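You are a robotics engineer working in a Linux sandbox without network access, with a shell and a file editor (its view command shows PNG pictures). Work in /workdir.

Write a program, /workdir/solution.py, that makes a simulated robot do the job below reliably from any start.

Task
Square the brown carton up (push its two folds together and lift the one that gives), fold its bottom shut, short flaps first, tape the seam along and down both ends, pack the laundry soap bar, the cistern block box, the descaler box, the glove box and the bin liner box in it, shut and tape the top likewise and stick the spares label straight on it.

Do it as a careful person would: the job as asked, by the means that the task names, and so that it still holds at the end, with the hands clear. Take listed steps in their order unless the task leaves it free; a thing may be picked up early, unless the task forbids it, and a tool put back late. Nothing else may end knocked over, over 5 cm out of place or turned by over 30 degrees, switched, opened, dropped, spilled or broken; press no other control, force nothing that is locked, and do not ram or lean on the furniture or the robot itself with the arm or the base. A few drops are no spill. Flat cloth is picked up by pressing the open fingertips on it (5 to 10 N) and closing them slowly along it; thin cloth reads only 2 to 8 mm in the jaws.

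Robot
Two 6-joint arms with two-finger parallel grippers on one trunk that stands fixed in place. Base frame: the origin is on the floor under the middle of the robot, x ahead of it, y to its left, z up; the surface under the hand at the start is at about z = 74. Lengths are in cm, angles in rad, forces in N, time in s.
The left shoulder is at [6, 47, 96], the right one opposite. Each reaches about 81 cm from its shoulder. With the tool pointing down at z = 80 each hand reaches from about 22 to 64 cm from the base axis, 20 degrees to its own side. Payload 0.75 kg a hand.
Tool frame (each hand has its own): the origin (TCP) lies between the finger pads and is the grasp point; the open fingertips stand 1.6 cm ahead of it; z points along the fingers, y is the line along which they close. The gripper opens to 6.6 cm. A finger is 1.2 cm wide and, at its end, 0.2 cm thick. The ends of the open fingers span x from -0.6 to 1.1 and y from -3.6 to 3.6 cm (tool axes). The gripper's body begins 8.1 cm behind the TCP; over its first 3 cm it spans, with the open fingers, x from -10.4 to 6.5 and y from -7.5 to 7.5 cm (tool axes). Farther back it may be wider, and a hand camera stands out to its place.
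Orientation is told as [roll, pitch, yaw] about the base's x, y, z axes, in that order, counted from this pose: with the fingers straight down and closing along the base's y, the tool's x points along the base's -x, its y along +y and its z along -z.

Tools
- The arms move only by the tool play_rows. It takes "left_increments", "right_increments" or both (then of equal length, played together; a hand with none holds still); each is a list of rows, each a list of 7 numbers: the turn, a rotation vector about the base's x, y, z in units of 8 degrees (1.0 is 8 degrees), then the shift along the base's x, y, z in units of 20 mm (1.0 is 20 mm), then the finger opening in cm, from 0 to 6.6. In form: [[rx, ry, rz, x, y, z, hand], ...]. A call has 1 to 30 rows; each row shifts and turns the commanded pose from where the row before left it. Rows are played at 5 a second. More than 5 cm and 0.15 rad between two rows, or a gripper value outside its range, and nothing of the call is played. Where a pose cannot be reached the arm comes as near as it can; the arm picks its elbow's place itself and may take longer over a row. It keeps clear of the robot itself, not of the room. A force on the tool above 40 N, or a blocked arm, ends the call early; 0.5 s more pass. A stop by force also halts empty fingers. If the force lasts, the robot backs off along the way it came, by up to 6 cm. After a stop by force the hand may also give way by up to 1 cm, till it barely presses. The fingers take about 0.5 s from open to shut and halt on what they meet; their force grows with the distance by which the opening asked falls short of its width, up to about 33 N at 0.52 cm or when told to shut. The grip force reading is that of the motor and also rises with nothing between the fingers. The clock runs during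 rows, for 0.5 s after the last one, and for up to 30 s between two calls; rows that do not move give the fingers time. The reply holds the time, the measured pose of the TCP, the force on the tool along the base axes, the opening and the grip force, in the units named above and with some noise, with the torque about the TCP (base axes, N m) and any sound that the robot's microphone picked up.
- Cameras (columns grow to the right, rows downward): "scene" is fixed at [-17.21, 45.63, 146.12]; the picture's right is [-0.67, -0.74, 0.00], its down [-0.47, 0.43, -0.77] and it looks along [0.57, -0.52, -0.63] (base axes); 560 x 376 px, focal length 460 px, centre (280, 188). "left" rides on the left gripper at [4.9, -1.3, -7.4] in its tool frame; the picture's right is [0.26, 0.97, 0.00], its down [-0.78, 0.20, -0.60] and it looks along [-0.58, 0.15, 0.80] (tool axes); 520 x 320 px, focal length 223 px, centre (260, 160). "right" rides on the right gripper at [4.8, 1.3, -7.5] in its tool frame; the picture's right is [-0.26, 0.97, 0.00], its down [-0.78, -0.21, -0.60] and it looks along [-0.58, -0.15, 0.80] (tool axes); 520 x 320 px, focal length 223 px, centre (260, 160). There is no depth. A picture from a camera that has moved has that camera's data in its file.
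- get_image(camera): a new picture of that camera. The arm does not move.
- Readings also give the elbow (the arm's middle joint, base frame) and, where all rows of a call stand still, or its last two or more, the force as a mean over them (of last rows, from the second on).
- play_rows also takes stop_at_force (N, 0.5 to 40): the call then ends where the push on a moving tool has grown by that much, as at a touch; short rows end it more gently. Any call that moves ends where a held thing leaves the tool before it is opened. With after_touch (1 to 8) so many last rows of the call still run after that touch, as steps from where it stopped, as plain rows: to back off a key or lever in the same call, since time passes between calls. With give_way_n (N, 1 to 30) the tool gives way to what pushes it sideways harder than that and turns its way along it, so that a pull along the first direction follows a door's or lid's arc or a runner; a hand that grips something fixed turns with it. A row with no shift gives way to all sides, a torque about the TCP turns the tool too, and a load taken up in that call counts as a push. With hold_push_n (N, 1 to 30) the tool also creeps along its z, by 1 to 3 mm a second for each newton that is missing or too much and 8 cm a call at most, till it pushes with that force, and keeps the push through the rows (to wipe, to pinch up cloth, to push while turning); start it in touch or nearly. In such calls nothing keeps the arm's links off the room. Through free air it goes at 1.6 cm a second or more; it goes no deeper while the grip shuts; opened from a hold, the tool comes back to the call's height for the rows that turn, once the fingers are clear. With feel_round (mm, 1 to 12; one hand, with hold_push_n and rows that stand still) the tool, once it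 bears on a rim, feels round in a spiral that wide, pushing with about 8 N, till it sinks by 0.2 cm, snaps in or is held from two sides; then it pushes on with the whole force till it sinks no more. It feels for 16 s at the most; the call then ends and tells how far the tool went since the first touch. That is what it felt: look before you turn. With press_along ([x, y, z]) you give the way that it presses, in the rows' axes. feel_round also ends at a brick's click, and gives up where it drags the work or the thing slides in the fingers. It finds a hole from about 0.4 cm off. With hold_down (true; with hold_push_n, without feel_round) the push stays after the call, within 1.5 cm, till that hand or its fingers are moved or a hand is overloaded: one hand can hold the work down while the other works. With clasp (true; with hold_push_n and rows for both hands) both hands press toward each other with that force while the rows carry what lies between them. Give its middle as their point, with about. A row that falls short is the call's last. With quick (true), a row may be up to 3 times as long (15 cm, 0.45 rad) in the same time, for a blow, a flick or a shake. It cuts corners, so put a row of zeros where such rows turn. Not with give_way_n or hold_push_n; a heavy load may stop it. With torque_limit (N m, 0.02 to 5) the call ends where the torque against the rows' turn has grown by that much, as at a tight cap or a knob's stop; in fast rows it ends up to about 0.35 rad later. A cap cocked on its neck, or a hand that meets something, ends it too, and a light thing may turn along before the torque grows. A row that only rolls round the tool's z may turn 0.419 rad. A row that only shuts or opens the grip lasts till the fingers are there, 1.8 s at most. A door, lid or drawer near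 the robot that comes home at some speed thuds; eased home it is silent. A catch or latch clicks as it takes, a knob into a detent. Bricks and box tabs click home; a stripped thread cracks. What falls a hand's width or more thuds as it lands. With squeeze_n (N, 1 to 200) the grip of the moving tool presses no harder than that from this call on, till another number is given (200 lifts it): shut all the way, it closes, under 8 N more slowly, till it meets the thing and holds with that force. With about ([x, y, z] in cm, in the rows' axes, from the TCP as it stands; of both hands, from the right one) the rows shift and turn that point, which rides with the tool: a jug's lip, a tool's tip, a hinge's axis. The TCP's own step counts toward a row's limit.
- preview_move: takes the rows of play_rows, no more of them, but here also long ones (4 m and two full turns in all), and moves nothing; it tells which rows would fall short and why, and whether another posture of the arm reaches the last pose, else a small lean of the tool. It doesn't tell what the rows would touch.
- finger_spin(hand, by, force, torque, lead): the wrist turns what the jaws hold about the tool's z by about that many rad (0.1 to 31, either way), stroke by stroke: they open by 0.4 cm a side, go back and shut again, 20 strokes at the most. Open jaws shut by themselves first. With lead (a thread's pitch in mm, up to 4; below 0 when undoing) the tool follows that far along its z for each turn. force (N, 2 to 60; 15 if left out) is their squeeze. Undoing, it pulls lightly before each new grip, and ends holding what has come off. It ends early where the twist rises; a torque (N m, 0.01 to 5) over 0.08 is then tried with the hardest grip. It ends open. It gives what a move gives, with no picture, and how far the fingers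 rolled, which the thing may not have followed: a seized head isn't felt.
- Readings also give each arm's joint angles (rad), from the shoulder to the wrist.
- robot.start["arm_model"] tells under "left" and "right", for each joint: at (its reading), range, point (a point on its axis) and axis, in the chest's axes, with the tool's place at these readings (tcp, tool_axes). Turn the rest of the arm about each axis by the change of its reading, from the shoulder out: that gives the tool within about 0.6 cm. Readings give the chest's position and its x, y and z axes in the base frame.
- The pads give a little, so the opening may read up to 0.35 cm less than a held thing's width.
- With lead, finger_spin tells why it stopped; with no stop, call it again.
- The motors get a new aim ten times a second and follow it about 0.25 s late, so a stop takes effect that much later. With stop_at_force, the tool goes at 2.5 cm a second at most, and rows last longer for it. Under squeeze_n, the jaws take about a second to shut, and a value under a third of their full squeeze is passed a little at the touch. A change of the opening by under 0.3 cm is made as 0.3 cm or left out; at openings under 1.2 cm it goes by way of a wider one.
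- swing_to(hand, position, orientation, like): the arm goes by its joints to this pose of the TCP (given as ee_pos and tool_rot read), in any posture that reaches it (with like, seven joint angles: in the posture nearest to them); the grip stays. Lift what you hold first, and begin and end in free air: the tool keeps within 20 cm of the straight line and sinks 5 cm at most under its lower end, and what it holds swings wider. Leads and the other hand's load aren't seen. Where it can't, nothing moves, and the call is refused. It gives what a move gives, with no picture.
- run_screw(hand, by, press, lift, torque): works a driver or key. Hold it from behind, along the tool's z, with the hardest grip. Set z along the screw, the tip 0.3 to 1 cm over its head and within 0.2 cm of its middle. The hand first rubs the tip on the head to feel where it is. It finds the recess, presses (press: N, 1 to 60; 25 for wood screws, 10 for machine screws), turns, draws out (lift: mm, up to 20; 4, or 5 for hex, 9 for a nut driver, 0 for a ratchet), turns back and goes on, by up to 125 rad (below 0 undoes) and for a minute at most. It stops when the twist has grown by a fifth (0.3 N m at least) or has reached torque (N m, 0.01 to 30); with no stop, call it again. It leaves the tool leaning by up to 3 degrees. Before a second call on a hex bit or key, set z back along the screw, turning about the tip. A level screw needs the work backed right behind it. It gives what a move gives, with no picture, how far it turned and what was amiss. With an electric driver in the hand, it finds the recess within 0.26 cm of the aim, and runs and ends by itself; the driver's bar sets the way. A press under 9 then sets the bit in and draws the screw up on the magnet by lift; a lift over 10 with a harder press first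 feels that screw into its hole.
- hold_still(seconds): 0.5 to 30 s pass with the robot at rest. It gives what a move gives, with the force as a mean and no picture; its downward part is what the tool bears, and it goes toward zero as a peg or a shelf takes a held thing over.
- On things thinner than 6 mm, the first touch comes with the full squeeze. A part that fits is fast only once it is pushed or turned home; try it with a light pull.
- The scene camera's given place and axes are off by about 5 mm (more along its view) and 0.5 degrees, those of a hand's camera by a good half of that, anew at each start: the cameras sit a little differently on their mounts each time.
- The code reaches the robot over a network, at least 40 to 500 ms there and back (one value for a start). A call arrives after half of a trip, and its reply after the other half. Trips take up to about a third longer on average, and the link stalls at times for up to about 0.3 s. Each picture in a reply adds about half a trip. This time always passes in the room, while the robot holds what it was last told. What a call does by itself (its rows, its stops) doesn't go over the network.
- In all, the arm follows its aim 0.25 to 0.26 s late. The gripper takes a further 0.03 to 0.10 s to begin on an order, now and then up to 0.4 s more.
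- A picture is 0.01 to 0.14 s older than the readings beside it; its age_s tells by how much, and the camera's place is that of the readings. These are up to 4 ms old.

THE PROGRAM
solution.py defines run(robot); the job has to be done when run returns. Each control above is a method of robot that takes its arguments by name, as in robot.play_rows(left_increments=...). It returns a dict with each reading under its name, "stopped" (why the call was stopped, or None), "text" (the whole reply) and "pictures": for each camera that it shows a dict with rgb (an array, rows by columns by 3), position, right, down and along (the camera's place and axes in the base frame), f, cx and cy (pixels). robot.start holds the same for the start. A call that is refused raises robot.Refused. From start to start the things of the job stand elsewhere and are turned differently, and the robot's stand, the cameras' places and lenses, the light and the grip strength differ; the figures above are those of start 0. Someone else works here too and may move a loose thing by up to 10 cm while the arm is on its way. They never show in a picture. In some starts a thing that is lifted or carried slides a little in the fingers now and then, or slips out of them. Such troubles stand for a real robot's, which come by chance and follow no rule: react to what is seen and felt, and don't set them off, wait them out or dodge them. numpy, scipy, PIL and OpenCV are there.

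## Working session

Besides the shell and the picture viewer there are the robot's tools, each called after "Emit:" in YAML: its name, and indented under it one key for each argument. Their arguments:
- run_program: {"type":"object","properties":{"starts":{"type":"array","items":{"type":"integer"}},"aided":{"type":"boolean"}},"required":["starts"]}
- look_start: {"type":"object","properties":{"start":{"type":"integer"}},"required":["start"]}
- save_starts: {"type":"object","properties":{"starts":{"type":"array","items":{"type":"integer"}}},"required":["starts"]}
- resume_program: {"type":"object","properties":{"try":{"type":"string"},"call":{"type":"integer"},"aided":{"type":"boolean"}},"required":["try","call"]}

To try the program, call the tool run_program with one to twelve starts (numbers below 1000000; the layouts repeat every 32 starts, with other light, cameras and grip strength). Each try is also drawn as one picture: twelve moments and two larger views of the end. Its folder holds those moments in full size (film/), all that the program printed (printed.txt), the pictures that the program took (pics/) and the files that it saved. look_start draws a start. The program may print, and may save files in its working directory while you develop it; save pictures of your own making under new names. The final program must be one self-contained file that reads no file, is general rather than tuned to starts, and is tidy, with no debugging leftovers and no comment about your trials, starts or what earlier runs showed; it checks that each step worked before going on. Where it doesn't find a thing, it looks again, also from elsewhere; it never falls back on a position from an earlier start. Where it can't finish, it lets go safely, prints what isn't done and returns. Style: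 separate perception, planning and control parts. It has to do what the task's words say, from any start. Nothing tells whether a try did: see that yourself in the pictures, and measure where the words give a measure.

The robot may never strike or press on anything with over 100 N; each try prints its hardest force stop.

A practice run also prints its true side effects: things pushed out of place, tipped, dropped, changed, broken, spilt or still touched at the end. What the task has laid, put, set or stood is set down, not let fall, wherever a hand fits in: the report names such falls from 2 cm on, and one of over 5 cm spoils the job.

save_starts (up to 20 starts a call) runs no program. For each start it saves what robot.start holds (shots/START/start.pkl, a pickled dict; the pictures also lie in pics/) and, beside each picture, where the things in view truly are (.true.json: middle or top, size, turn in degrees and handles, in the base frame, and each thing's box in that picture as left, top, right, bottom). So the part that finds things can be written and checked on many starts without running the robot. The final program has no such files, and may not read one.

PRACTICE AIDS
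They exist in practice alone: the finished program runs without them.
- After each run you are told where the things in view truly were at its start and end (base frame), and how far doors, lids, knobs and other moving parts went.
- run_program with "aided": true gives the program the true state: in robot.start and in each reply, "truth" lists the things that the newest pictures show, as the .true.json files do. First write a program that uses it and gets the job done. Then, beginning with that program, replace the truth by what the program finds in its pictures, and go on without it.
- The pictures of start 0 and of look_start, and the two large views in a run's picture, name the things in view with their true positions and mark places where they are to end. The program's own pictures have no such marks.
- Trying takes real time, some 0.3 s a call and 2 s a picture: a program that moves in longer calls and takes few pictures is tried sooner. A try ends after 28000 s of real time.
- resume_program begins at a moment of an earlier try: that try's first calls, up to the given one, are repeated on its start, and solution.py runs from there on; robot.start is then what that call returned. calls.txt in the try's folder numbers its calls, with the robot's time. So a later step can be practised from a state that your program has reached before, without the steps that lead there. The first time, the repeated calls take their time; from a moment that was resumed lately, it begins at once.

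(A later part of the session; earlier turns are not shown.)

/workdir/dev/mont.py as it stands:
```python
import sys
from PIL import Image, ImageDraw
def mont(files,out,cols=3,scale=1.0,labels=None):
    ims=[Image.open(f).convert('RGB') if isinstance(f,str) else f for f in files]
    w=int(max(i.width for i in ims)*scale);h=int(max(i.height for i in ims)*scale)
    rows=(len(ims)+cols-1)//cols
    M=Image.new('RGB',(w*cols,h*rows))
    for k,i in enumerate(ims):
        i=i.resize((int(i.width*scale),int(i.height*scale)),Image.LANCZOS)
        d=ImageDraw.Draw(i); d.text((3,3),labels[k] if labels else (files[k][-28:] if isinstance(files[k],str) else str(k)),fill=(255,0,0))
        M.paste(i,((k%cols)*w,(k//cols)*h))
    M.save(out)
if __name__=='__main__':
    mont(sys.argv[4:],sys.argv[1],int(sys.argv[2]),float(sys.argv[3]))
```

View /workdir/v/a.png

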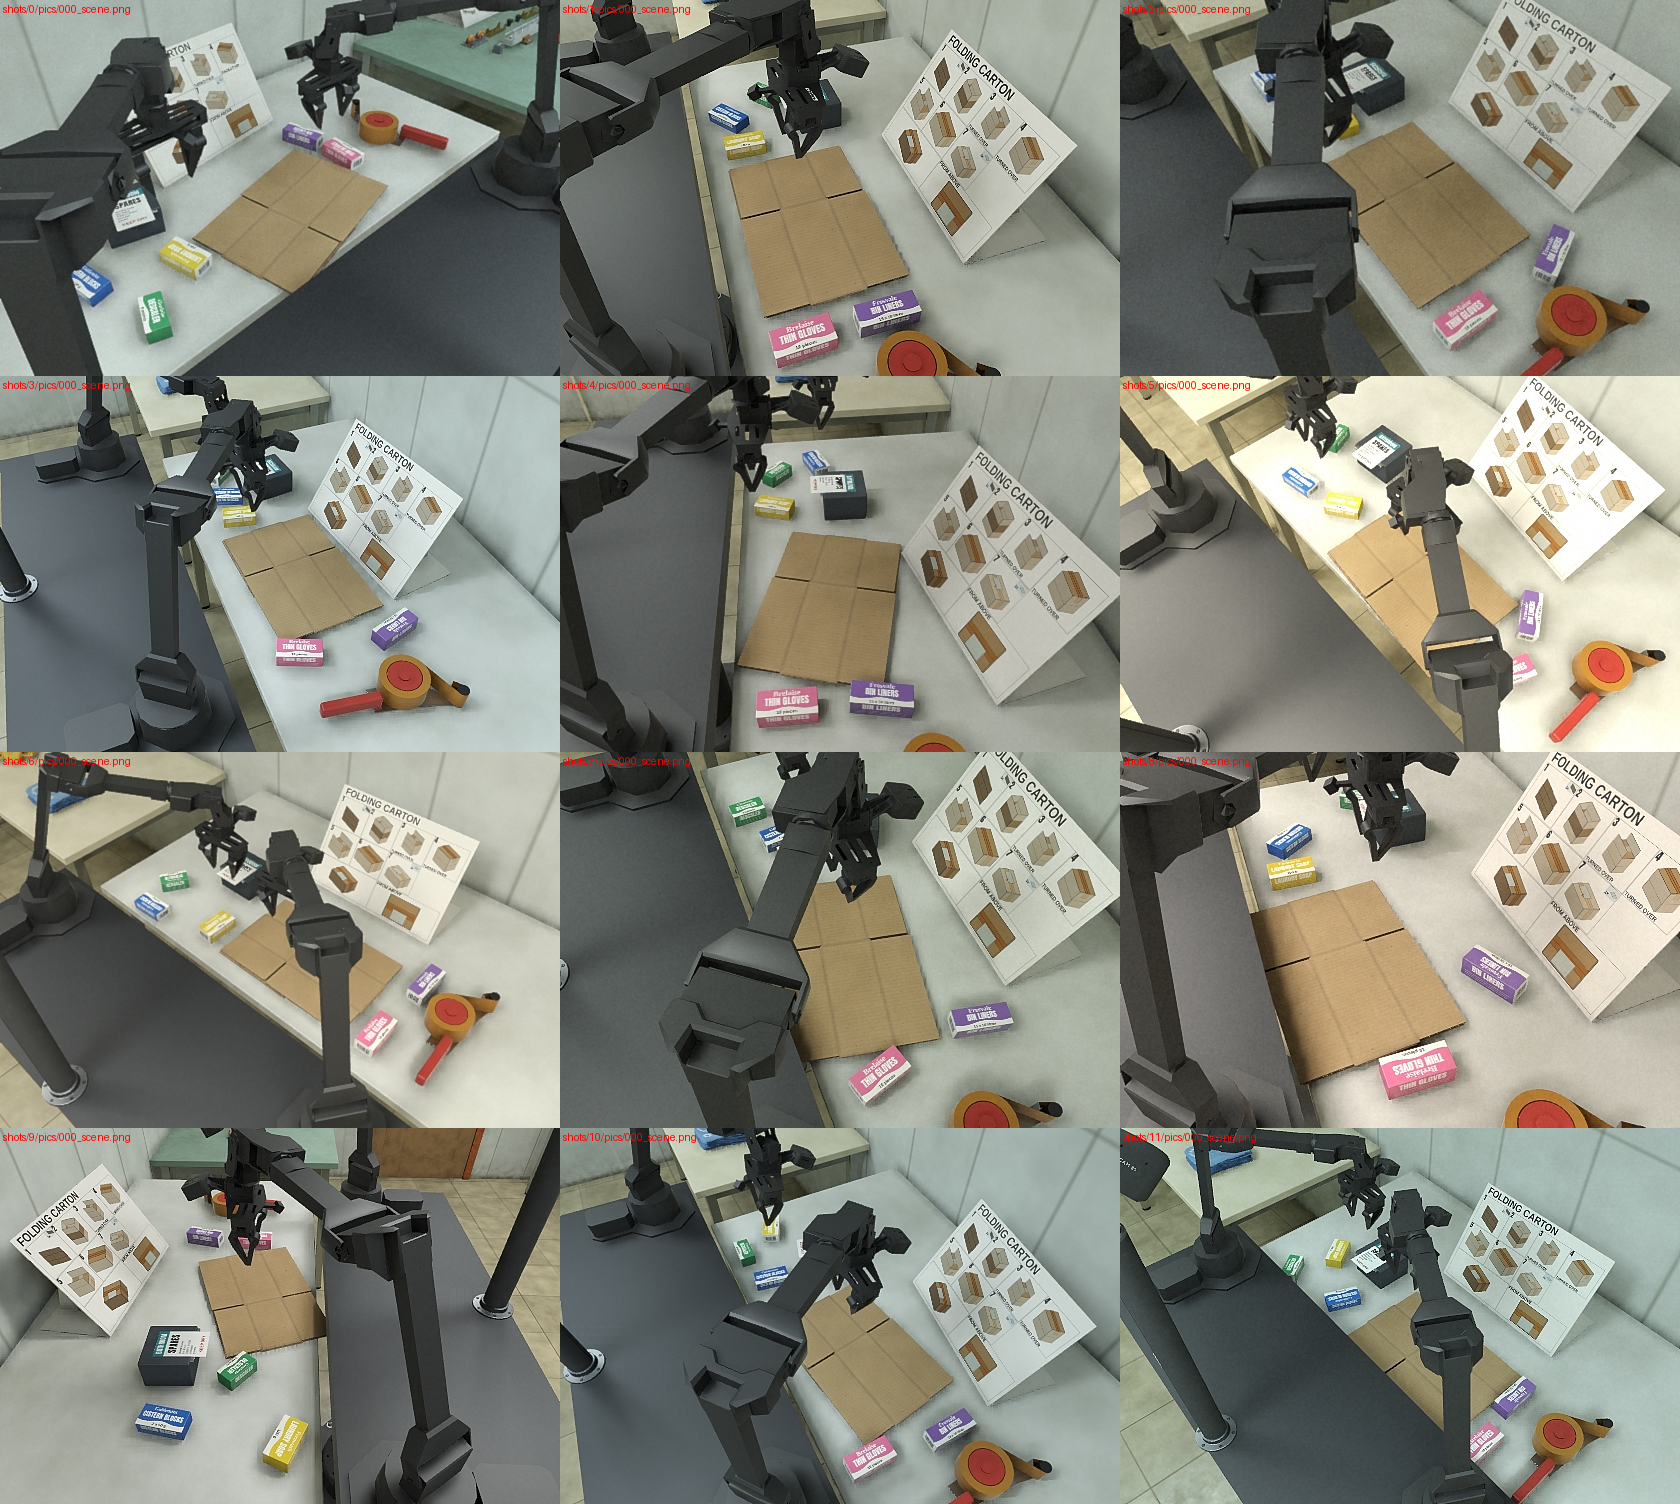

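View /workdir/v/b.png

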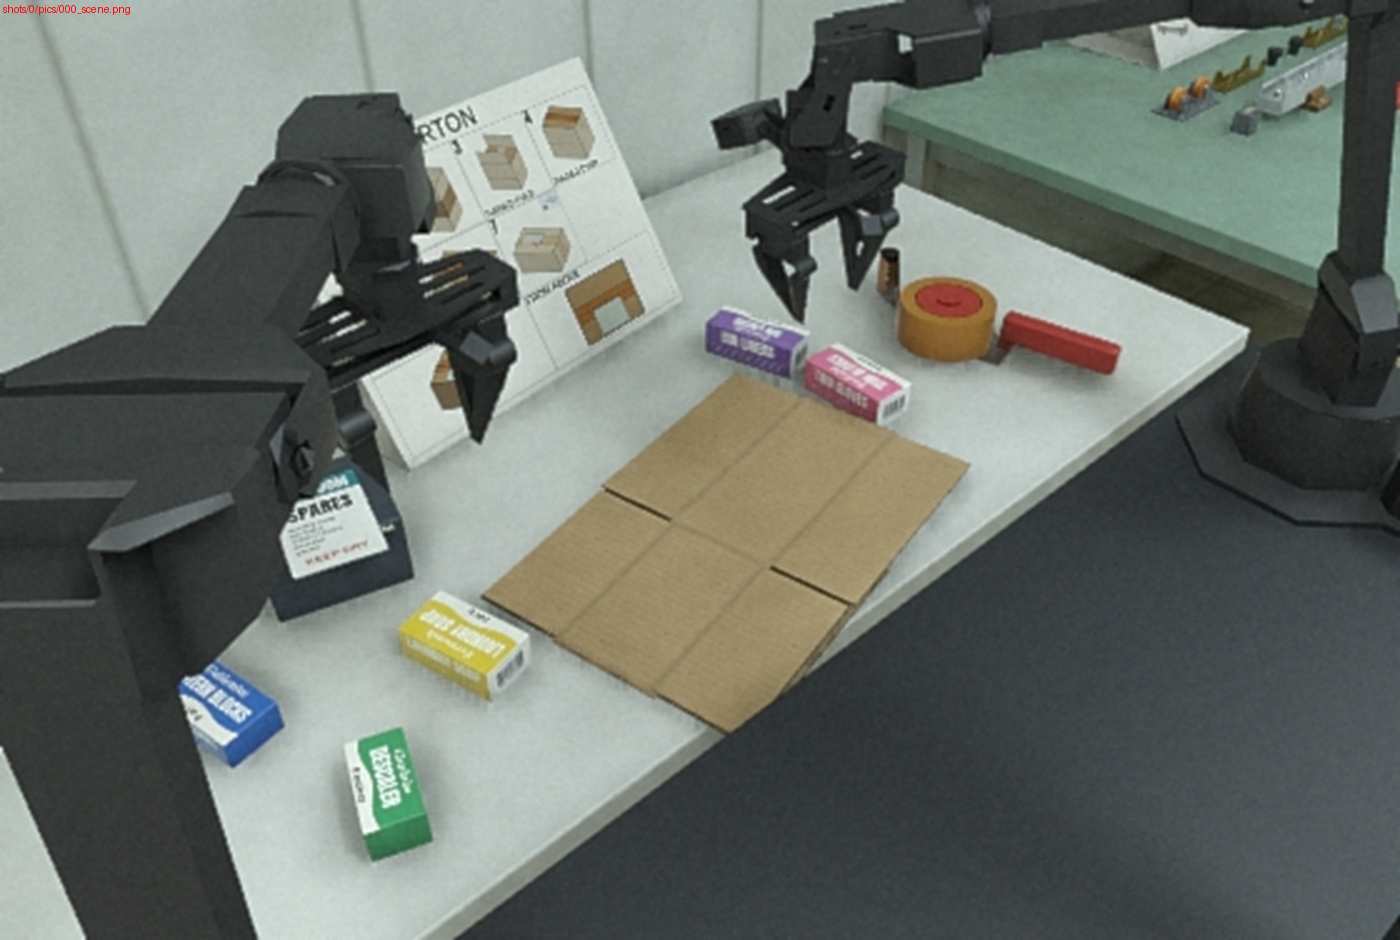

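```bash
cd /workdir && python3 - <<'E'
import json,pickle
names={}
for s in range(32):
    T={}
    for c in ['scene','left','right']:
        for t in json.load(open(f'/workdir/shots/{s}/pics/000_{c}.true.json'))['things']: T[t['name']]=t; names[t['name']]=t
    print(s, ' | '.join(f"{n.split()[0][:4]} {t['centre'][0]:.0f},{t['centre'][1]:.0f},{t['centre'][2]:.1f} {t['yaw']:.0f}" for n,t in T.items() if 'yaw' in t and 'centre' in t))
for n,t in names.items(): print(t)
for s in range(32):
    d=pickle.load(open(f'shots/{s}/start.pkl','rb'))
    print(s,d['pictures']['scene']['position'],d['pictures']['scene']['f'],d['pictures']['left']['f'],d['pictures']['right']['f'],d['chest position'],d['left_ee_pos'],d['right_ee_pos'], d['arm_model']['left']['point'][1])
E
python3 dev/mont.py v/a.png 4 0.85 shots/{12,13,14,15,16,17,18,19,20,21,22,23,24,25,26,27,28,29,30,31}/pics/000_scene.png
```

```text
0 brow 37,-2,74.2 -77 | laun 43,17,75.7 16 | cist 51,35,75.5 -167 | desc 35,29,75.8 161 | glov 46,-34,75.9 0 | bin 59,-32,76.0 16 | spar 58,21,81.5 -105
1 brow 38,-8,74.2 -90 | laun 30,10,75.7 -2 | cist 28,23,75.5 -54 | desc 39,30,75.8 -53 | glov 30,-43,75.9 1 | bin 45,-43,76.0 -2 | spar 47,18,81.5 -90 | labe 50,18,77.7 -90
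2 laun 43,18,75.7 -98 | cist 34,41,75.5 -90 | desc 32,24,75.8 7 | glov 35,-38,75.9 1 | bin 57,-37,76.0 26 | spar 52,23,81.5 -90 | labe 55,23,77.7 -90
3 brow 46,-3,74.2 -87 | laun 39,15,75.7 -14 | cist 38,26,75.5 -20 | desc 39,38,75.8 43 | glov 36,-37,75.9 -23 | bin 59,-39,76.0 -164 | spar 50,27,81.5 -84 | labe 52,28,77.7 -84
4 brow 42,-4,74.2 -107 | laun 28,20,75.7 -20 | cist 41,40,75.5 108 | desc 29,36,75.8 -134 | glov 30,-38,75.9 -2 | bin 46,-38,76.0 -12 | spar 44,21,81.5 -93 | labe 46,21,77.7 -93
5 brow 39,9,74.2 -94 | laun 38,29,75.7 -54 | cist 34,44,75.5 100 | desc 52,50,75.8 -159 | glov 36,-30,75.9 -22 | bin 50,-24,76.0 33 | spar 54,34,81.5 -86 | labe 57,34,77.7 -86
6 brow 44,-2,74.2 -90 | laun 35,16,75.7 -2 | cist 28,36,75.5 93 | desc 40,39,75.8 147 | glov 35,-38,75.9 1 | bin 55,-39,76.0 -2 | spar 52,23,81.5 -90 | labe 55,23,77.7 -90
7 laun 32,15,75.7 -89 | cist 32,24,75.5 5 | desc 27,35,75.8 3 | glov 30,-38,75.9 15 | bin 52,-35,76.0 -13 | spar 47,21,81.5 -114 | labe 50,20,77.7 -114
8 laun 28,11,75.7 -3 | cist 30,23,75.5 -144 | desc 50,34,75.8 -35 | glov 35,-42,75.9 177 | bin 55,-29,76.0 117 | spar 52,20,81.5 -92
9 brow 32,-5,74.2 -70 | laun 26,33,75.7 66 | cist 51,29,75.5 170 | desc 38,15,75.8 51 | glov 39,-40,75.9 -1 | bin 55,-41,76.0 -14 | spar 50,13,81.5 -88 | labe 53,13,77.7 -88
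10 brow 38,-13,74.2 -81 | laun 37,34,75.7 66 | cist 29,13,75.5 -10 | desc 25,27,75.8 -92 | glov 28,-46,75.9 1 | bin 47,-49,76.0 1 | spar 44,14,81.5 -108
11 brow 34,-2,74.2 -90 | laun 38,37,75.7 -145 | cist 28,20,75.5 158 | desc 24,40,75.8 36 | glov 25,-38,75.9 1 | bin 41,-34,76.0 -179 | spar 42,23,81.5 -90 | labe 45,23,77.7 -90
12 laun 40,10,75.7 0 | cist 36,19,75.5 25 | desc 34,32,75.8 -139 | glov 30,-39,75.9 -20 | bin 44,-43,76.0 -1 | spar 52,13,81.5 -79 | cart 68,-21,87.3 -101 | red 38,-57,76.9 12 | labe 54,14,77.7 -79
13 laun 51,21,75.7 -175 | cist 53,32,75.5 3 | desc 41,39,75.8 173 | glov 43,-32,75.9 -3 | bin 59,-33,76.0 1 | spar 65,27,81.5 -97
14 brow 45,-4,74.2 -84 | laun 40,16,75.7 -21 | cist 49,41,75.5 -62 | desc 37,42,75.8 -1 | glov 41,-37,75.9 7 | bin 60,-37,76.0 -8 | spar 52,20,81.5 -91 | labe 54,20,77.7 -91
15 brow 42,-6,74.2 -65 | laun 40,34,75.7 -8 | cist 44,18,75.5 105 | desc 33,16,75.8 -149 | glov 34,-41,75.9 -17 | bin 56,-38,76.0 28 | spar 58,14,81.5 -80
16 brow 50,-15,74.2 -99 | laun 40,4,75.7 -179 | cist 59,29,75.5 -158 | desc 38,14,75.8 30 | glov 42,-47,75.9 -8 | bin 61,-49,76.0 -9 | spar 54,9,81.5 -83 | red 56,-61,76.9 4
17 brow 39,-4,74.2 -92 | laun 29,16,75.7 16 | cist 30,25,75.5 -6 | desc 28,36,75.8 2 | glov 27,-37,75.9 -17 | bin 43,-38,76.0 -26 | spar 44,22,81.5 -111 | labe 46,22,77.7 -111
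18 brow 46,0,74.2 -95 | laun 45,21,75.7 -174 | cist 36,31,75.5 108 | desc 43,44,75.8 97 | glov 36,-32,75.9 -13 | bin 50,-35,76.0 -4 | spar 59,33,81.5 -118 | labe 61,32,77.7 -118
19 brow 44,-12,74.2 -90 | laun 35,6,75.7 -2 | cist 35,14,75.5 3 | desc 41,29,75.8 66 | glov 35,-48,75.9 1 | bin 50,-48,76.0 -2 | spar 52,13,81.5 -90 | labe 55,13,77.7 -90
20 brow 35,-0,74.2 -101 | laun 32,22,75.7 -26 | cist 27,36,75.5 111 | desc 38,44,75.8 -16 | glov 33,-34,75.9 -20 | bin 61,-32,76.0 21 | spar 51,23,81.5 -58 | labe 53,25,77.7 -58
21 brow 38,-4,74.2 -97 | laun 29,16,75.7 0 | cist 29,25,75.5 17 | desc 34,37,75.8 158 | glov 28,-36,75.9 -5 | bin 53,-36,76.0 11 | spar 55,21,81.5 -78
22 brow 36,6,74.2 -95 | laun 37,25,75.7 166 | cist 30,36,75.5 0 | desc 42,55,75.8 -65 | glov 32,-27,75.9 14 | bin 55,-27,76.0 18 | spar 49,30,81.5 -68
23 laun 31,10,75.7 -20 | cist 38,37,75.5 0 | desc 36,22,75.8 -80 | glov 32,-45,75.9 4 | bin 48,-44,76.0 5 | spar 49,15,81.5 -87 | labe 52,15,77.7 -87
24 brow 38,-2,74.2 -90 | laun 27,13,75.7 -8 | cist 41,36,75.5 147 | desc 24,32,75.8 -104 | glov 30,-37,75.9 -173 | bin 45,-38,76.0 -2 | spar 47,23,81.5 -90 | labe 50,23,77.7 -90
25 laun 30,10,75.7 -2 | cist 28,19,75.5 166 | desc 32,36,75.8 -151 | glov 30,-43,75.9 1 | bin 43,-38,76.0 51 | spar 47,18,81.5 -90
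26 brow 36,-12,74.2 -92 | laun 30,6,75.7 -2 | cist 23,19,75.5 -101 | desc 38,26,75.8 131 | glov 28,-46,75.9 17 | bin 51,-45,76.0 -173 | spar 47,13,81.5 -90
27 laun 27,15,75.7 1 | cist 32,25,75.5 -15 | desc 27,37,75.8 -66 | glov 42,-35,75.9 -6 | bin 57,-35,76.0 1 | spar 45,28,81.5 -73 | labe 47,28,77.7 -73
28 laun 34,13,75.7 -2 | cist 44,25,75.5 -36 | desc 27,31,75.8 -104 | glov 30,-48,75.9 1 | bin 45,-48,76.0 -2 | spar 47,13,81.5 -90 | labe 50,13,77.7 -90
29 laun 44,12,75.7 -33 | cist 35,15,75.5 89 | desc 40,27,75.8 166 | glov 32,-42,75.9 -16 | bin 51,-42,76.0 2 | spar 60,15,81.5 -69 | cart 71,-17,87.3 -91
30 laun 37,5,75.7 -6 | cist 38,13,75.5 1 | desc 31,21,75.8 0 | glov 28,-46,75.9 -4 | bin 43,-48,76.0 -4 | spar 50,15,81.5 -79 | labe 53,15,77.7 -79
31 brow 42,-14,74.2 -71 | laun 28,6,75.7 171 | cist 36,14,75.5 8 | desc 30,26,75.8 168 | glov 29,-43,75.9 29 | bin 49,-49,76.0 22 | spar 50,9,81.5 -94
{'name': 'brown carton', 'centre': [41.7, -13.7, 74.2], 'size': [24.0, 10.6, 0.4], 'yaw': -71.0, 'tilt': 0, 'foot_top_z': [74.0, 74.3]}
{'name': 'laundry soap bar', 'centre': [27.6, 5.6, 75.7], 'size': [9.5, 5.2, 3.4], 'yaw': 171.0, 'tilt': 0, 'foot_top_z': [74.0, 77.4]}
{'name': 'brown carton inside', 'top': [37.3, -15.3, 82.8], 'size': [22.8, 15.8], 'yaw': -71.0}
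{'name': 'cistern block box', 'centre': [36.3, 14.5, 75.5], 'size': [9.8, 5.0, 3.0], 'yaw': 8.0, 'tilt': 0, 'foot_top_z': [74.0, 77.0]}
{'name': 'descaler box', 'centre': [29.6, 26.5, 75.8], 'size': [8.2, 4.4, 3.6], 'yaw': 168.0, 'tilt': 0, 'foot_top_z': [74.0, 77.6]}
{'name': 'glove box', 'centre': [28.8, -43.4, 75.9], 'size': [10.5, 5.0, 3.8], 'yaw': 29.0, 'tilt': 0, 'foot_top_z': [74.0, 77.8], 'box': [95, 0, 170, 37]}
{'name': 'bin liner box', 'centre': [49.4, -48.8, 76.0], 'size': [11.0, 4.4, 4.0], 'yaw': 22.0, 'tilt': 0, 'foot_top_z': [74.0, 78.0], 'box': [108, 107, 171, 158]}
{'name': 'spares label', 'centre': [50.5, 9.1, 81.5], 'size': [7.6, 11.4, 0.0], 'yaw': -94.0, 'tilt': 0, 'foot_top_z': [81.4, 81.6]}
{'name': 'brown carton back wall', 'centre': [47.4, -29.7, 75.2], 'moves': 'turns', 'axis': [-0.94, -0.33, 0.0], 'pivot': [51.4, -41.0, 75.0], 'now': 178.0, 'shut_open': [90.0, 0.0], 'box': [180, 30, 353, 168]}
{'name': 'brown carton back bottom flap', 'centre': [38.3, -32.9, 75.2], 'handles': [[36.3, -37.8, 75.2]], 'moves': 'turns', 'axis': [0.33, -0.94, 0.0], 'pivot': [42.4, -31.5, 75.2], 'now': 0.0, 'shut_open': [90.0, 0.0], 'box': [139, 0, 328, 119]}
{'name': 'brown carton back top flap', 'centre': [56.5, -26.5, 75.2], 'handles': [[59.8, -25.3, 75.2]], 'moves': 'turns', 'axis': [-0.33, 0.94, 0.0], 'pivot': [52.4, -27.9, 75.2], 'now': 0.0, 'shut_open': [90.0, 0.0], 'box': [223, 115, 353, 197]}
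{'name': 'brown carton front bottom flap', 'centre': [32.6, -16.9, 74.2], 'handles': [[28.1, -14.4, 74.2]], 'moves': 'turns', 'axis': [-0.33, 0.94, 0.0], 'pivot': [36.7, -15.5, 74.2], 'now': 0.0, 'shut_open': [90.0, 0.0], 'box': [318, 0, 332, 30]}
{'name': 'brown carton left wall', 'centre': [40.6, -10.4, 74.9], 'moves': 'turns', 'axis': [-0.94, -0.33, 0.0], 'pivot': [43.4, -18.4, 75.0], 'now': 2.0, 'shut_open': [90.0, 0.0], 'box': [333, 0, 491, 97]}
{'name': 'brown carton left bottom flap', 'centre': [31.8, -13.5, 74.9], 'handles': [[29.5, -17.2, 75.0]], 'moves': 'turns', 'axis': [0.33, -0.94, 0.03], 'pivot': [35.9, -12.0, 74.9], 'now': 0.0, 'shut_open': [90.0, 0.0], 'box': [323, 0, 388, 33]}
{'name': 'brown carton front top flap', 'centre': [54.9, -7.5, 74.2], 'handles': [[58.3, -7.6, 74.2]], 'moves': 'turns', 'axis': [-0.03, -1.0, 0.0], 'pivot': [50.5, -7.4, 74.2], 'now': 0.0, 'shut_open': [90.0, 0.0], 'box': [320, 107, 325, 149]}
{'name': 'brown carton left top flap', 'centre': [54.6, -4.0, 74.9], 'handles': [[58.1, -4.1, 74.9]], 'moves': 'turns', 'axis': [0.03, 1.0, -0.03], 'pivot': [50.3, -3.9, 74.9], 'now': 0.0, 'shut_open': [90.0, 0.0], 'box': [324, 105, 357, 150]}
{'name': 'brown carton right wall', 'centre': [48.6, -33.1, 74.5], 'moves': 'turns', 'axis': [-0.94, -0.33, 0.0], 'pivot': [45.7, -25.0, 74.3], 'now': 2.0, 'shut_open': [90.0, 0.0]}
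{'name': 'brown carton right bottom flap', 'centre': [39.9, -36.1, 74.5], 'handles': [[35.7, -34.7, 74.4]], 'moves': 'turns', 'axis': [-0.33, 0.94, -0.03], 'pivot': [43.9, -34.7, 74.5], 'now': -0.0, 'shut_open': [90.0, 0.0]}
{'name': 'brown carton right top flap', 'centre': [49.9, -36.0, 74.5], 'handles': [[53.4, -36.3, 74.5]], 'moves': 'turns', 'axis': [-0.09, -1.0, 0.03], 'pivot': [45.6, -35.6, 74.5], 'now': -0.0, 'shut_open': [90.0, 0.0]}
{'name': 'label feeder', 'centre': [52.9, 15.3, 77.7], 'size': [12.0, 11.8, 7.5], 'yaw': -79.0, 'tilt': 0, 'foot_top_z': [74.0, 81.5], 'box': [491, 62, 520, 112]}
{'name': 'carton leaflet', 'centre': [71.0, -17.3, 87.3], 'size': [42.0, 19.3, 26.5], 'yaw': -91.0, 'tilt': 0, 'foot_top_z': [74.0, 100.5], 'box': [196, 154, 456, 320]}
{'name': 'red tape gun', 'centre': [55.5, -60.8, 76.9], 'size': [30.7, 12.5, 5.8], 'yaw': 4.0, 'tilt': 0, 'foot_top_z': [74.0, 79.8], 'handles': [[46.3, -63.2, 76.9]], 'box': [40, 21, 187, 203]}
0 [-17.21  45.63 146.12] 460.3 222.9 222.9 [0.01, 0.01, 96.01] [36.11, 20.96, 102.5] [37.58, -17.89, 97.57] [6.0, 47.0, 0.0]
1 [ 24.45 -78.98 148.38] 460.3 222.9 222.9 [-0.02, -0.01, 96.01] [33.34, 11.55, 105.21] [35.27, -22.3, 102.62] [6.0, 47.0, 0.0]
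2 [  6.18 -60.59 157.38] 489.4 222.9 222.9 [-0.01, 0.01, 95.99] [33.15, 12.12, 100.94] [26.2, -12.17, 107.11] [6.0, 47.0, 0.0]
3 [   6.98 -100.14  172.27] 516.5 222.9 222.9 [-0.02, -0.0, 95.99] [33.38, 11.26, 97.82] [32.89, -12.54, 103.94] [6.0, 47.0, 0.0]
4 [ 34.46 -78.49 149.58] 459.6 222.9 222.9 [-0.01, -0.01, 95.99] [41.33, 21.95, 99.56] [27.35, -9.12, 105.32] [6.0, 47.0, 0.0]
5 [  3.48 -30.83 165.25] 412.0 222.9 222.9 [0.01, 0.0, 96.02] [35.47, 32.52, 97.43] [35.19, -1.02, 98.3] [6.0, 47.0, 0.0]
6 [-28.77 -65.72 179.4 ] 516.5 222.9 222.9 [0.01, -0.01, 95.99] [39.01, 14.68, 95.17] [33.44, -11.0, 98.08] [6.0, 47.0, 0.0]
7 [ 14.46 -56.5  162.66] 477.1 222.9 222.9 [-0.0, -0.02, 95.98] [32.83, 12.92, 103.91] [31.93, -14.95, 105.47] [6.0, 47.0, 0.0]
8 [ 18.51 -78.49 144.92] 516.5 222.9 222.9 [-0.01, -0.0, 96.02] [34.33, 7.62, 101.15] [37.41, -18.46, 101.37] [6.0, 47.0, 0.0]
9 [ 25.61  76.14 147.18] 415.5 222.9 222.9 [0.01, -0.0, 96.01] [34.13, 8.86, 103.71] [35.86, -21.29, 105.42] [6.0, 47.0, 0.0]
10 [  9.57 -65.92 162.17] 395.1 222.9 222.9 [-0.0, -0.01, 96.01] [28.45, 4.5, 105.12] [35.01, -22.74, 101.97] [6.0, 47.0, 0.0]
11 [-25.34 -66.81 187.96] 516.5 222.9 222.9 [-0.0, -0.01, 96.01] [36.49, 20.25, 101.21] [27.9, -7.1, 106.43] [6.0, 47.0, 0.0]
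12 [ -8.17 -39.08 165.85] 479.9 222.9 222.9 [-0.02, -0.01, 96.02] [33.34, 11.54, 105.15] [44.86, -31.31, 100.09] [6.0, 47.0, 0.0]
13 [-68.2  111.73 199.73] 516.5 222.9 222.9 [-0.0, -0.01, 96.0] [30.25, 74.16, 107.16] [32.93, -12.57, 100.64] [6.0, 47.0, 0.0]
14 [-13.11 -50.53 196.5 ] 516.5 222.9 222.9 [0.01, 0.01, 96.01] [37.04, 19.21, 98.84] [38.04, -17.03, 98.34] [6.0, 47.0, 0.0]
15 [ 19.5  -75.   147.16] 414.5 222.9 222.9 [0.01, 0.01, 96.0] [33.91, 9.6, 98.42] [35.8, -21.22, 100.52] [6.0, 47.0, 0.0]
16 [ 19.18  68.19 140.05] 486.0 222.9 222.9 [-0.01, 0.01, 96.0] [27.92, 7.33, 106.12] [47.84, -36.14, 99.84] [6.0, 47.0, 0.0]
17 [-20.98  34.56 162.85] 398.6 222.9 222.9 [-0.0, 0.0, 95.98] [39.17, 14.12, 97.74] [38.96, -14.61, 97.52] [6.0, 47.0, 0.0]
18 [ 18.91 -69.33 196.38] 516.5 222.9 222.9 [-0.02, 0.01, 95.98] [46.26, 30.26, 99.42] [32.86, -12.63, 99.01] [6.0, 47.0, 0.0]
19 [ -0.34 -82.01 191.31] 516.5 222.9 222.9 [-0.02, 0.0, 96.0] [34.87, 4.33, 98.01] [35.46, -21.99, 103.32] [6.0, 47.0, 0.0]
20 [ 14.92  84.79 144.34] 438.3 222.9 222.9 [-0.01, -0.03, 95.99] [42.27, 22.3, 97.58] [27.76, -7.72, 108.03] [6.0, 47.0, 0.0]
21 [ 28.96  78.61 141.87] 389.7 222.9 222.9 [0.01, 0.01, 95.98] [36.53, 20.08, 101.16] [36.83, -19.51, 98.18] [6.0, 47.0, 0.0]
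22 [ -1.46  86.34 149.75] 404.9 222.9 222.9 [0.02, 0.0, 96.01] [35.13, 28.13, 106.48] [35.13, -2.5, 101.27] [6.0, 47.0, 0.0]
23 [ 24.03 -86.38 137.97] 427.3 222.9 222.9 [0.0, -0.0, 95.99] [33.84, 9.76, 97.95] [37.39, -18.43, 100.65] [6.0, 47.0, 0.0]
24 [ 11.77 -68.36 149.78] 498.9 222.9 222.9 [0.03, -0.01, 95.99] [32.76, 13.07, 98.87] [26.29, -11.97, 106.86] [6.0, 47.0, 0.0]
25 [  7.08 -80.12 140.56] 435.1 222.9 222.9 [0.01, 0.0, 95.99] [27.72, 8.03, 108.17] [32.47, -13.67, 99.53] [6.0, 47.0, 0.0]
26 [ 19.1  -81.92 149.58] 447.7 222.9 222.9 [0.01, 0.01, 95.99] [28.28, 5.6, 105.15] [37.35, -29.51, 105.14] [6.0, 47.0, 0.0]
27 [-25.13 -59.63 191.84] 516.5 222.9 222.9 [0.01, -0.0, 96.01] [31.06, 16.89, 106.28] [34.08, -8.88, 100.33] [6.0, 47.0, 0.0]
28 [ 19.24 -70.65 162.04] 395.1 222.9 222.9 [-0.01, -0.01, 95.98] [28.42, 4.58, 106.22] [39.63, -28.43, 98.28] [6.0, 47.0, 0.0]
29 [ -59.04 -160.85  209.47] 516.5 222.9 222.9 [-0.01, 0.02, 95.99] [27.84, 7.52, 105.66] [37.24, -18.67, 100.79] [6.0, 47.0, 0.0]
30 [ 10.27 -78.56 146.19] 501.2 222.9 222.9 [0.01, -0.0, 96.0] [28.58, 3.51, 105.14] [35.22, -27.27, 107.72] [6.0, 47.0, 0.0]
31 [ 21.84 -88.55 141.89] 500.6 222.9 222.9 [0.0, -0.02, 96.0] [34.55, 6.96, 102.03] [38.53, -28.83, 98.95] [6.0, 47.0, 0.0]
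```

View /workdir/v/a.png

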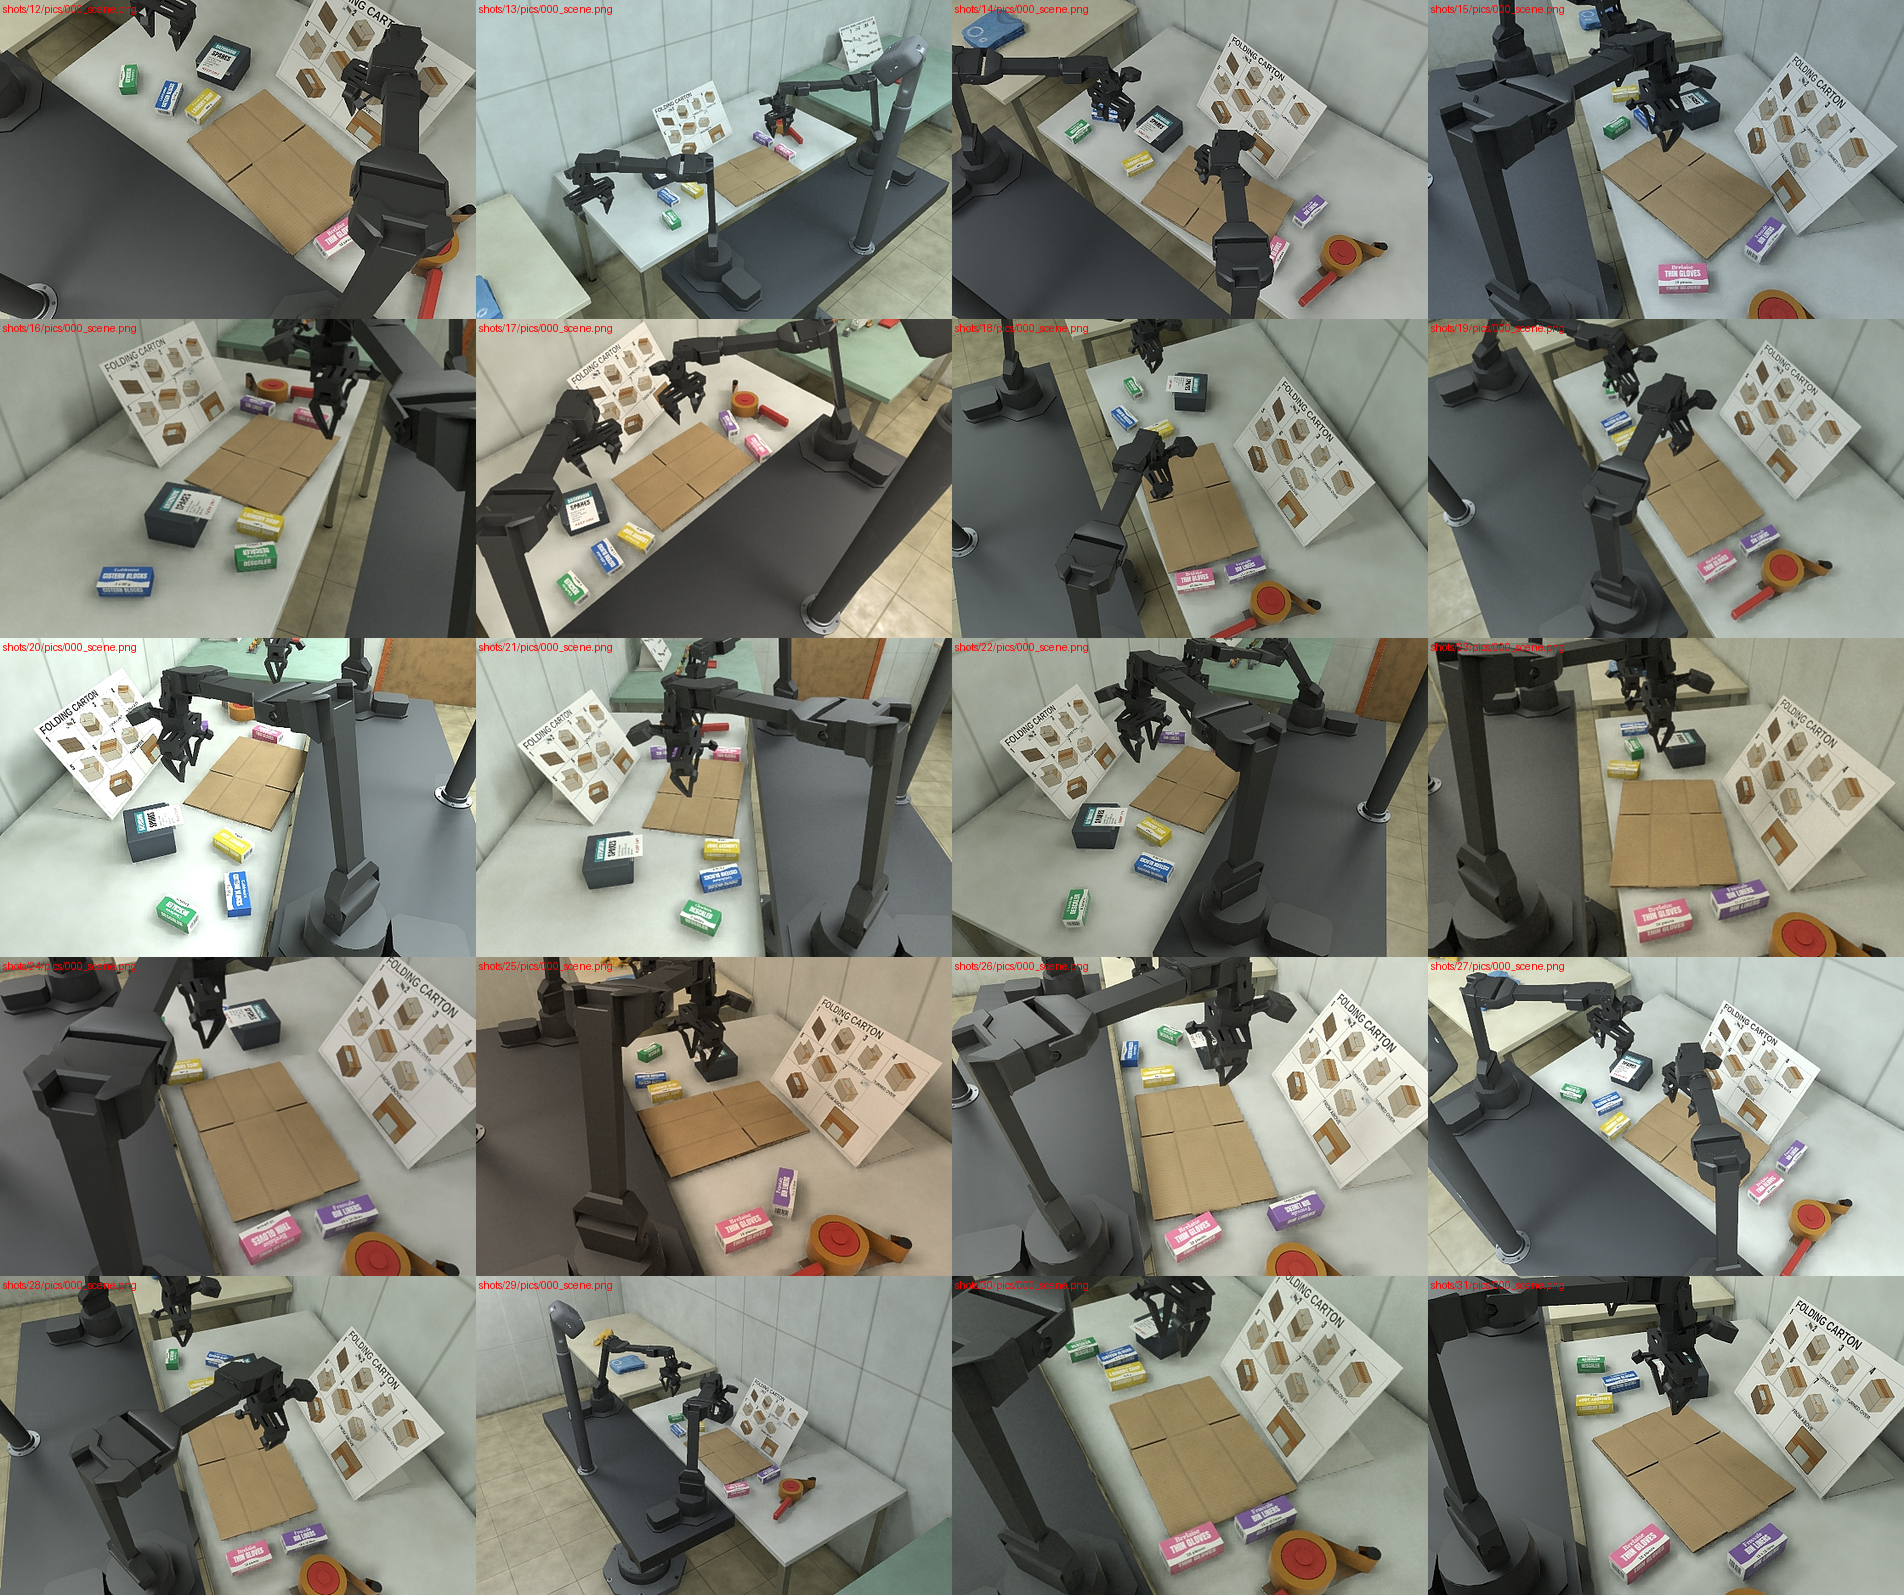

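```bash
mkdir -p /workdir/src && cd /workdir && cat > src/x0.py <<'E'
import numpy as np, time, json, pickle
from scipy.spatial.transform import Rotation as Rot
R0=np.diag([-1.,1,-1])
def rpy2R(r): return Rot.from_euler('xyz',r).as_matrix()@R0
def R2rpy(R): return Rot.from_matrix(R@R0).as_euler('xyz')
def unit(v):
    v=np.asarray(v,float); return v/np.linalg.norm(v)
def camtool(st,h):
    R=rpy2R(st[h+'_tool_rot']); p=np.array(st[h+'_ee_pos']); c=st['pictures'][h]
    return R.T@(c['position']-p), R.T@np.array([c['right'],c['down'],c['along']]).T
def look(robot,h,eye,at,down,tag):
    cp,cR=camtool(robot.start,h)
    a=unit(np.array(at,float)-eye); r=unit(np.cross(down,a)); d=np.cross(a,r)
    R=Rot.from_matrix(np.array([r,d,a]).T@cR.T).as_matrix()
    p=np.array(eye)-R@cp
    t=time.time()
    try:
        o=robot.swing_to(hand=h,position=p.tolist(),orientation=R2rpy(R).tolist())
    except robot.Refused as e:
        print(tag,'refused',e); return
    print(tag,'want',p.round(2),R2rpy(R).round(3),'got',o[h+'_ee_pos'],o[h+'_tool_rot'],o['clock'],time.time()-t)
    t=time.time()
    o=robot.get_image(camera=h)
    print('img',time.time()-t,list(o.keys()))
    return o
def run(robot):
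    print(robot.start.keys())
    print([a for a in dir(robot) if not a.startswith('_')])
    t=time.time()
    o=robot.play_rows(left_increments=[[0,0,0,0,1,1,6.6]]*5,right_increments=[[0,0,0,0,0,1,6.6]]*5)
    print(o['text'],o.keys(),o['pictures'].keys(),time.time()-t)
    print(json.dumps(o.get('truth')))
    up=[0,0,1]
    look(robot,'right',[42,-12,108],[72,-10,88],up,'leaf')
    look(robot,'right',[54,-20,107],[76,-18,94],up,'leaf2')
    look(robot,'right',[52,-4,107],[74,0,94],up,'leaf3')
    look(robot,'right',[50,-18,97],[70,-16,82],up,'leaf4')
    look(robot,'right',[48,-4,97],[68,0,82],up,'leaf5')
    o=look(robot,'right',[45,-52,104],[48,-52,77],[1,0,0],'gun')
    print(o['text']); print(json.dumps(o.get('truth')))
    look(robot,'right',[56,-50,95],[60,-50,77],[1,0,0],'gun2')
    look(robot,'right',[56,-36,92],[58,-50,77],up,'gun3')
    look(robot,'right',[56,-66,90],[58,-50,77],up,'gun4')
    look(robot,'left',[44,24,96],[57,21,80],up,'label')
    look(robot,'left',[52,38,92],[57,21,80],up,'label2')
    look(robot,'left',[28,22,87],[36,8,75],up,'fold')
    print(robot.preview_move(left_increments=[[0,0,0,30,0,0,6.6]])['text'])
    print(robot.hold_still(seconds=1)['text'])
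E
cp src/x0.py solution.py
```

```text
(no output)
```

Emit:
run_program:
  starts: [0]
  aided: true

```text
start 0: the program ran to its end; ended at 22 s after 25 calls; force stops 0; side effects: none; picture: runs/003_start0/film.png
truly, at the start (base frame, cm): brown carton middle [37.3, -2.0, 74.2], turned -77.0 degrees; laundry soap bar middle [43.0, 17.2, 75.7], turned 16.0 degrees; brown carton inside top [32.7, -3.0, 82.8], turned -77.0 degrees; cistern block box middle [50.9, 35.1, 75.5], turned -167.0 degrees; descaler box middle [34.7, 29.3, 75.8], turned 161.0 degrees; glove box middle [46.1, -34.0, 75.9], turned 0.0 degrees; bin liner box middle [59.2, -32.0, 76.0], turned 16.0 degrees; spares label middle [57.9, 20.6, 81.5], turned -105.0 degrees; brown carton back wall middle [41.1, -18.5, 75.2], turned to 178.0 degrees (shut 90.0, open 0.0); brown carton back bottom flap middle [31.7, -20.7, 75.2], turned to 0.0 degrees (shut 90.0, open 0.0); brown carton back top flap middle [50.5, -16.4, 75.2], turned to 0.0 degrees (shut 90.0, open 0.0); brown carton front bottom flap middle [27.9, -4.1, 74.2], turned to 0.0 degrees (shut 90.0, open 0.0); brown carton left wall middle [36.5, 1.5, 74.9], turned to 2.0 degrees (shut 90.0, open 0.0); brown carton left bottom flap middle [27.5, -0.6, 74.9], turned to 0.0 degrees (shut 90.0, open 0.0); brown carton front top flap middle [46.7, 0.2, 74.2], turned to 0.0 degrees (shut 90.0, open 0.0); brown carton left top flap middle [45.5, 3.5, 74.9], turned to 0.0 degrees (shut 90.0, open 0.0)
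truly, at the end (base frame, cm): brown carton middle [37.3, -2.0, 74.2], turned -77.0 degrees; laundry soap bar middle [43.0, 17.2, 75.7], turned 16.0 degrees; brown carton inside top [32.7, -3.0, 82.8], turned -77.0 degrees; cistern block box middle [50.9, 35.1, 75.5], turned -167.0 degrees; descaler box middle [34.7, 29.3, 75.8], turned 161.0 degrees; glove box middle [46.1, -34.0, 75.9], turned 0.0 degrees; bin liner box middle [59.2, -32.0, 76.0], turned 16.0 degrees; spares label middle [57.9, 20.6, 81.5], turned -105.0 degrees; red tape gun middle [43.8, -52.0, 76.9], turned 13.0 degrees; brown carton left wall middle [36.5, 1.5, 74.9], turned to 2.0 degrees (shut 90.0, open 0.0); brown carton left bottom flap middle [27.5, -0.6, 74.9], turned to 0.0 degrees (shut 90.0, open 0.0); brown carton left top flap middle [45.5, 3.5, 74.9], turned to 0.0 degrees (shut 90.0, open 0.0); brown carton front bottom flap middle [27.9, -4.1, 74.2], turned to 0.0 degrees (shut 90.0, open 0.0); brown carton front top flap middle [46.7, 0.2, 74.2], turned to 0.0 degrees (shut 90.0, open 0.0); label feeder middle [60.4, 20.0, 77.7], turned -105.0 degrees; brown carton back wall middle [41.1, -18.5, 75.2], turned to 178.0 degrees (shut 90.0, open 0.0)
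truly, parts that move: brown carton back wall turns from 90 (shut) to 0 (open) degrees: 178 at the start, 178 to 178 on the way, 178 at the end; brown carton back bottom flap turns from 90 (shut) to 0 (open) degrees: 0 at the start, 0 to 0 on the way, 0 at the end; brown carton back top flap turns from 90 (shut) to 0 (open) degrees: 0 at the start, 0 to 0 on the way, 0 at the end; brown carton front bottom flap turns from 90 (shut) to 0 (open) degrees: 0 at the start, 0 to 0 on the way, 0 at the end; brown carton left wall turns from 90 (shut) to 0 (open) degrees: 2 at the start, 2 to 2 on the way, 2 at the end; brown carton left bottom flap turns from 90 (shut) to 0 (open) degrees: 0 at the start, 0 to 0 on the way, 0 at the end; brown carton front top flap turns from 90 (shut) to 0 (open) degrees: 0 at the start, 0 to 0 on the way, 0 at the end; brown carton left top flap turns from 90 (shut) to 0 (open) degrees: 0 at the start, 0 to 0 on the way, 0 at the end
 0.0]}, {"name": "brown carton back top flap", "centre": [50.5, -16.4, 75.2], "handles": [[53.9, -15.6, 75.2]], "moves": "turns", "axis": [-0.22, 0.98, 0.0], "pivot": [46.3, -17.3, 75.2], "now": 0.0, "shut_open": [90.0, 0.0]}, {"name": "label feeder", "centre": [60.4, 20.0, 77.7], "size": [12.0, 11.8, 7.5], "yaw": -105.0, "tilt": 0, "foot_top_z": [74.0, 81.5]}]
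gun2 want [ 57.52 -50.06  86.12] [0.115 0.406 0.284] got [57.08, -50.18, 85.41] [0.124, 0.431, 0.286] 9.3 1.1011228561401367
img 0.3064119815826416 ['stopped', 'text', 'taken', 'truth', 'pictures']
gun3 want [ 56.77 -41.8   85.14] [-0.03  -0.112 -1.167] got [56.26, -41.93, 83.31] [-0.066, -0.1, -1.161] 11.4 1.244539499282837
img 0.41728854179382324 ['stopped', 'text', 'taken', 'truth', 'pictures']
gun4 want [ 56.89 -59.33  84.  ] [-0.066 -0.244  1.714] got [56.43, -59.2, 83.27] [-0.049, -0.25, 1.707] 14.9 2.048175096511841
img 0.36916637420654297 ['stopped', 'text', 'taken', 'truth', 'pictures']
label want [49.31 22.83 88.91] [ 0.014 -0.054 -0.485] got [49.05, 23.03, 88.52] [0.012, -0.035, -0.473] 16.5 1.015897274017334
img 0.4177379608154297 ['stopped', 'text', 'taken', 'truth', 'pictures']
label2 want [54.08 31.12 86.7 ] [ 0.088 -0.325 -1.557] got [53.92, 31.17, 86.4] [0.078, -0.317, -1.552] 18.5 1.272780179977417
img 0.3303360939025879 ['stopped', 'text', 'taken', 'truth', 'pictures']
fold want [31.49 16.   81.38] [ 0.076 -0.282 -1.32 ] got [31.32, 16.31, 80.35] [0.063, -0.255, -1.318] 20.1 1.219125509262085
img 0.3988635540008545 ['stopped', 'text', 'taken', 'truth', 'pictures']
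left hand would fall short: row 1 (row 1: joint 2 at its end (1 is at the shoulder); short by 28.3 cm and 0.0 rad; no clear posture reaches the last pose from here)
clock: 21.9
left_ee_pos: [31.27, 16.36, 80.29]
left_tool_rot: [0.063, -0.253, -1.318]
left_contact_force: [5.6, -4.6, -4.4]
left_mean force: [5.36, -5.24, -4.22]
left_moment: [0.06, 0.14, 0.04]
left_opening: 6.59
left_grip_force: 0.0
left_joint angles: [0.853, 0.328, 0.0, 2.112, 0.127, 0.45, -0.565]
left_elbow: [16.11, 35.5, 122.51]
right_ee_pos: [56.43, -59.2, 83.27]
right_tool_rot: [-0.049, -0.249, 1.709]
right_contact_force: [-8.7, 4.0, 0.3]
right_mean force: [-8.33, 2.89, 0.57]
right_moment: [-0.09, -0.11, -0.01]
right_opening: 6.59
right_grip_force: 0.0
right_joint angles: [-0.33, 0.764, 0.0, 1.178, 0.255, 1.278, -2.117]
right_elbow: [29.7, -55.1, 113.51]
chest position: [0.01, 0.01, 96.01]
chest axes: [[1.0, 0.0, 0.0], [0.0, 1.0, 0.0], [0.0, 0.0, 1.0]]
```

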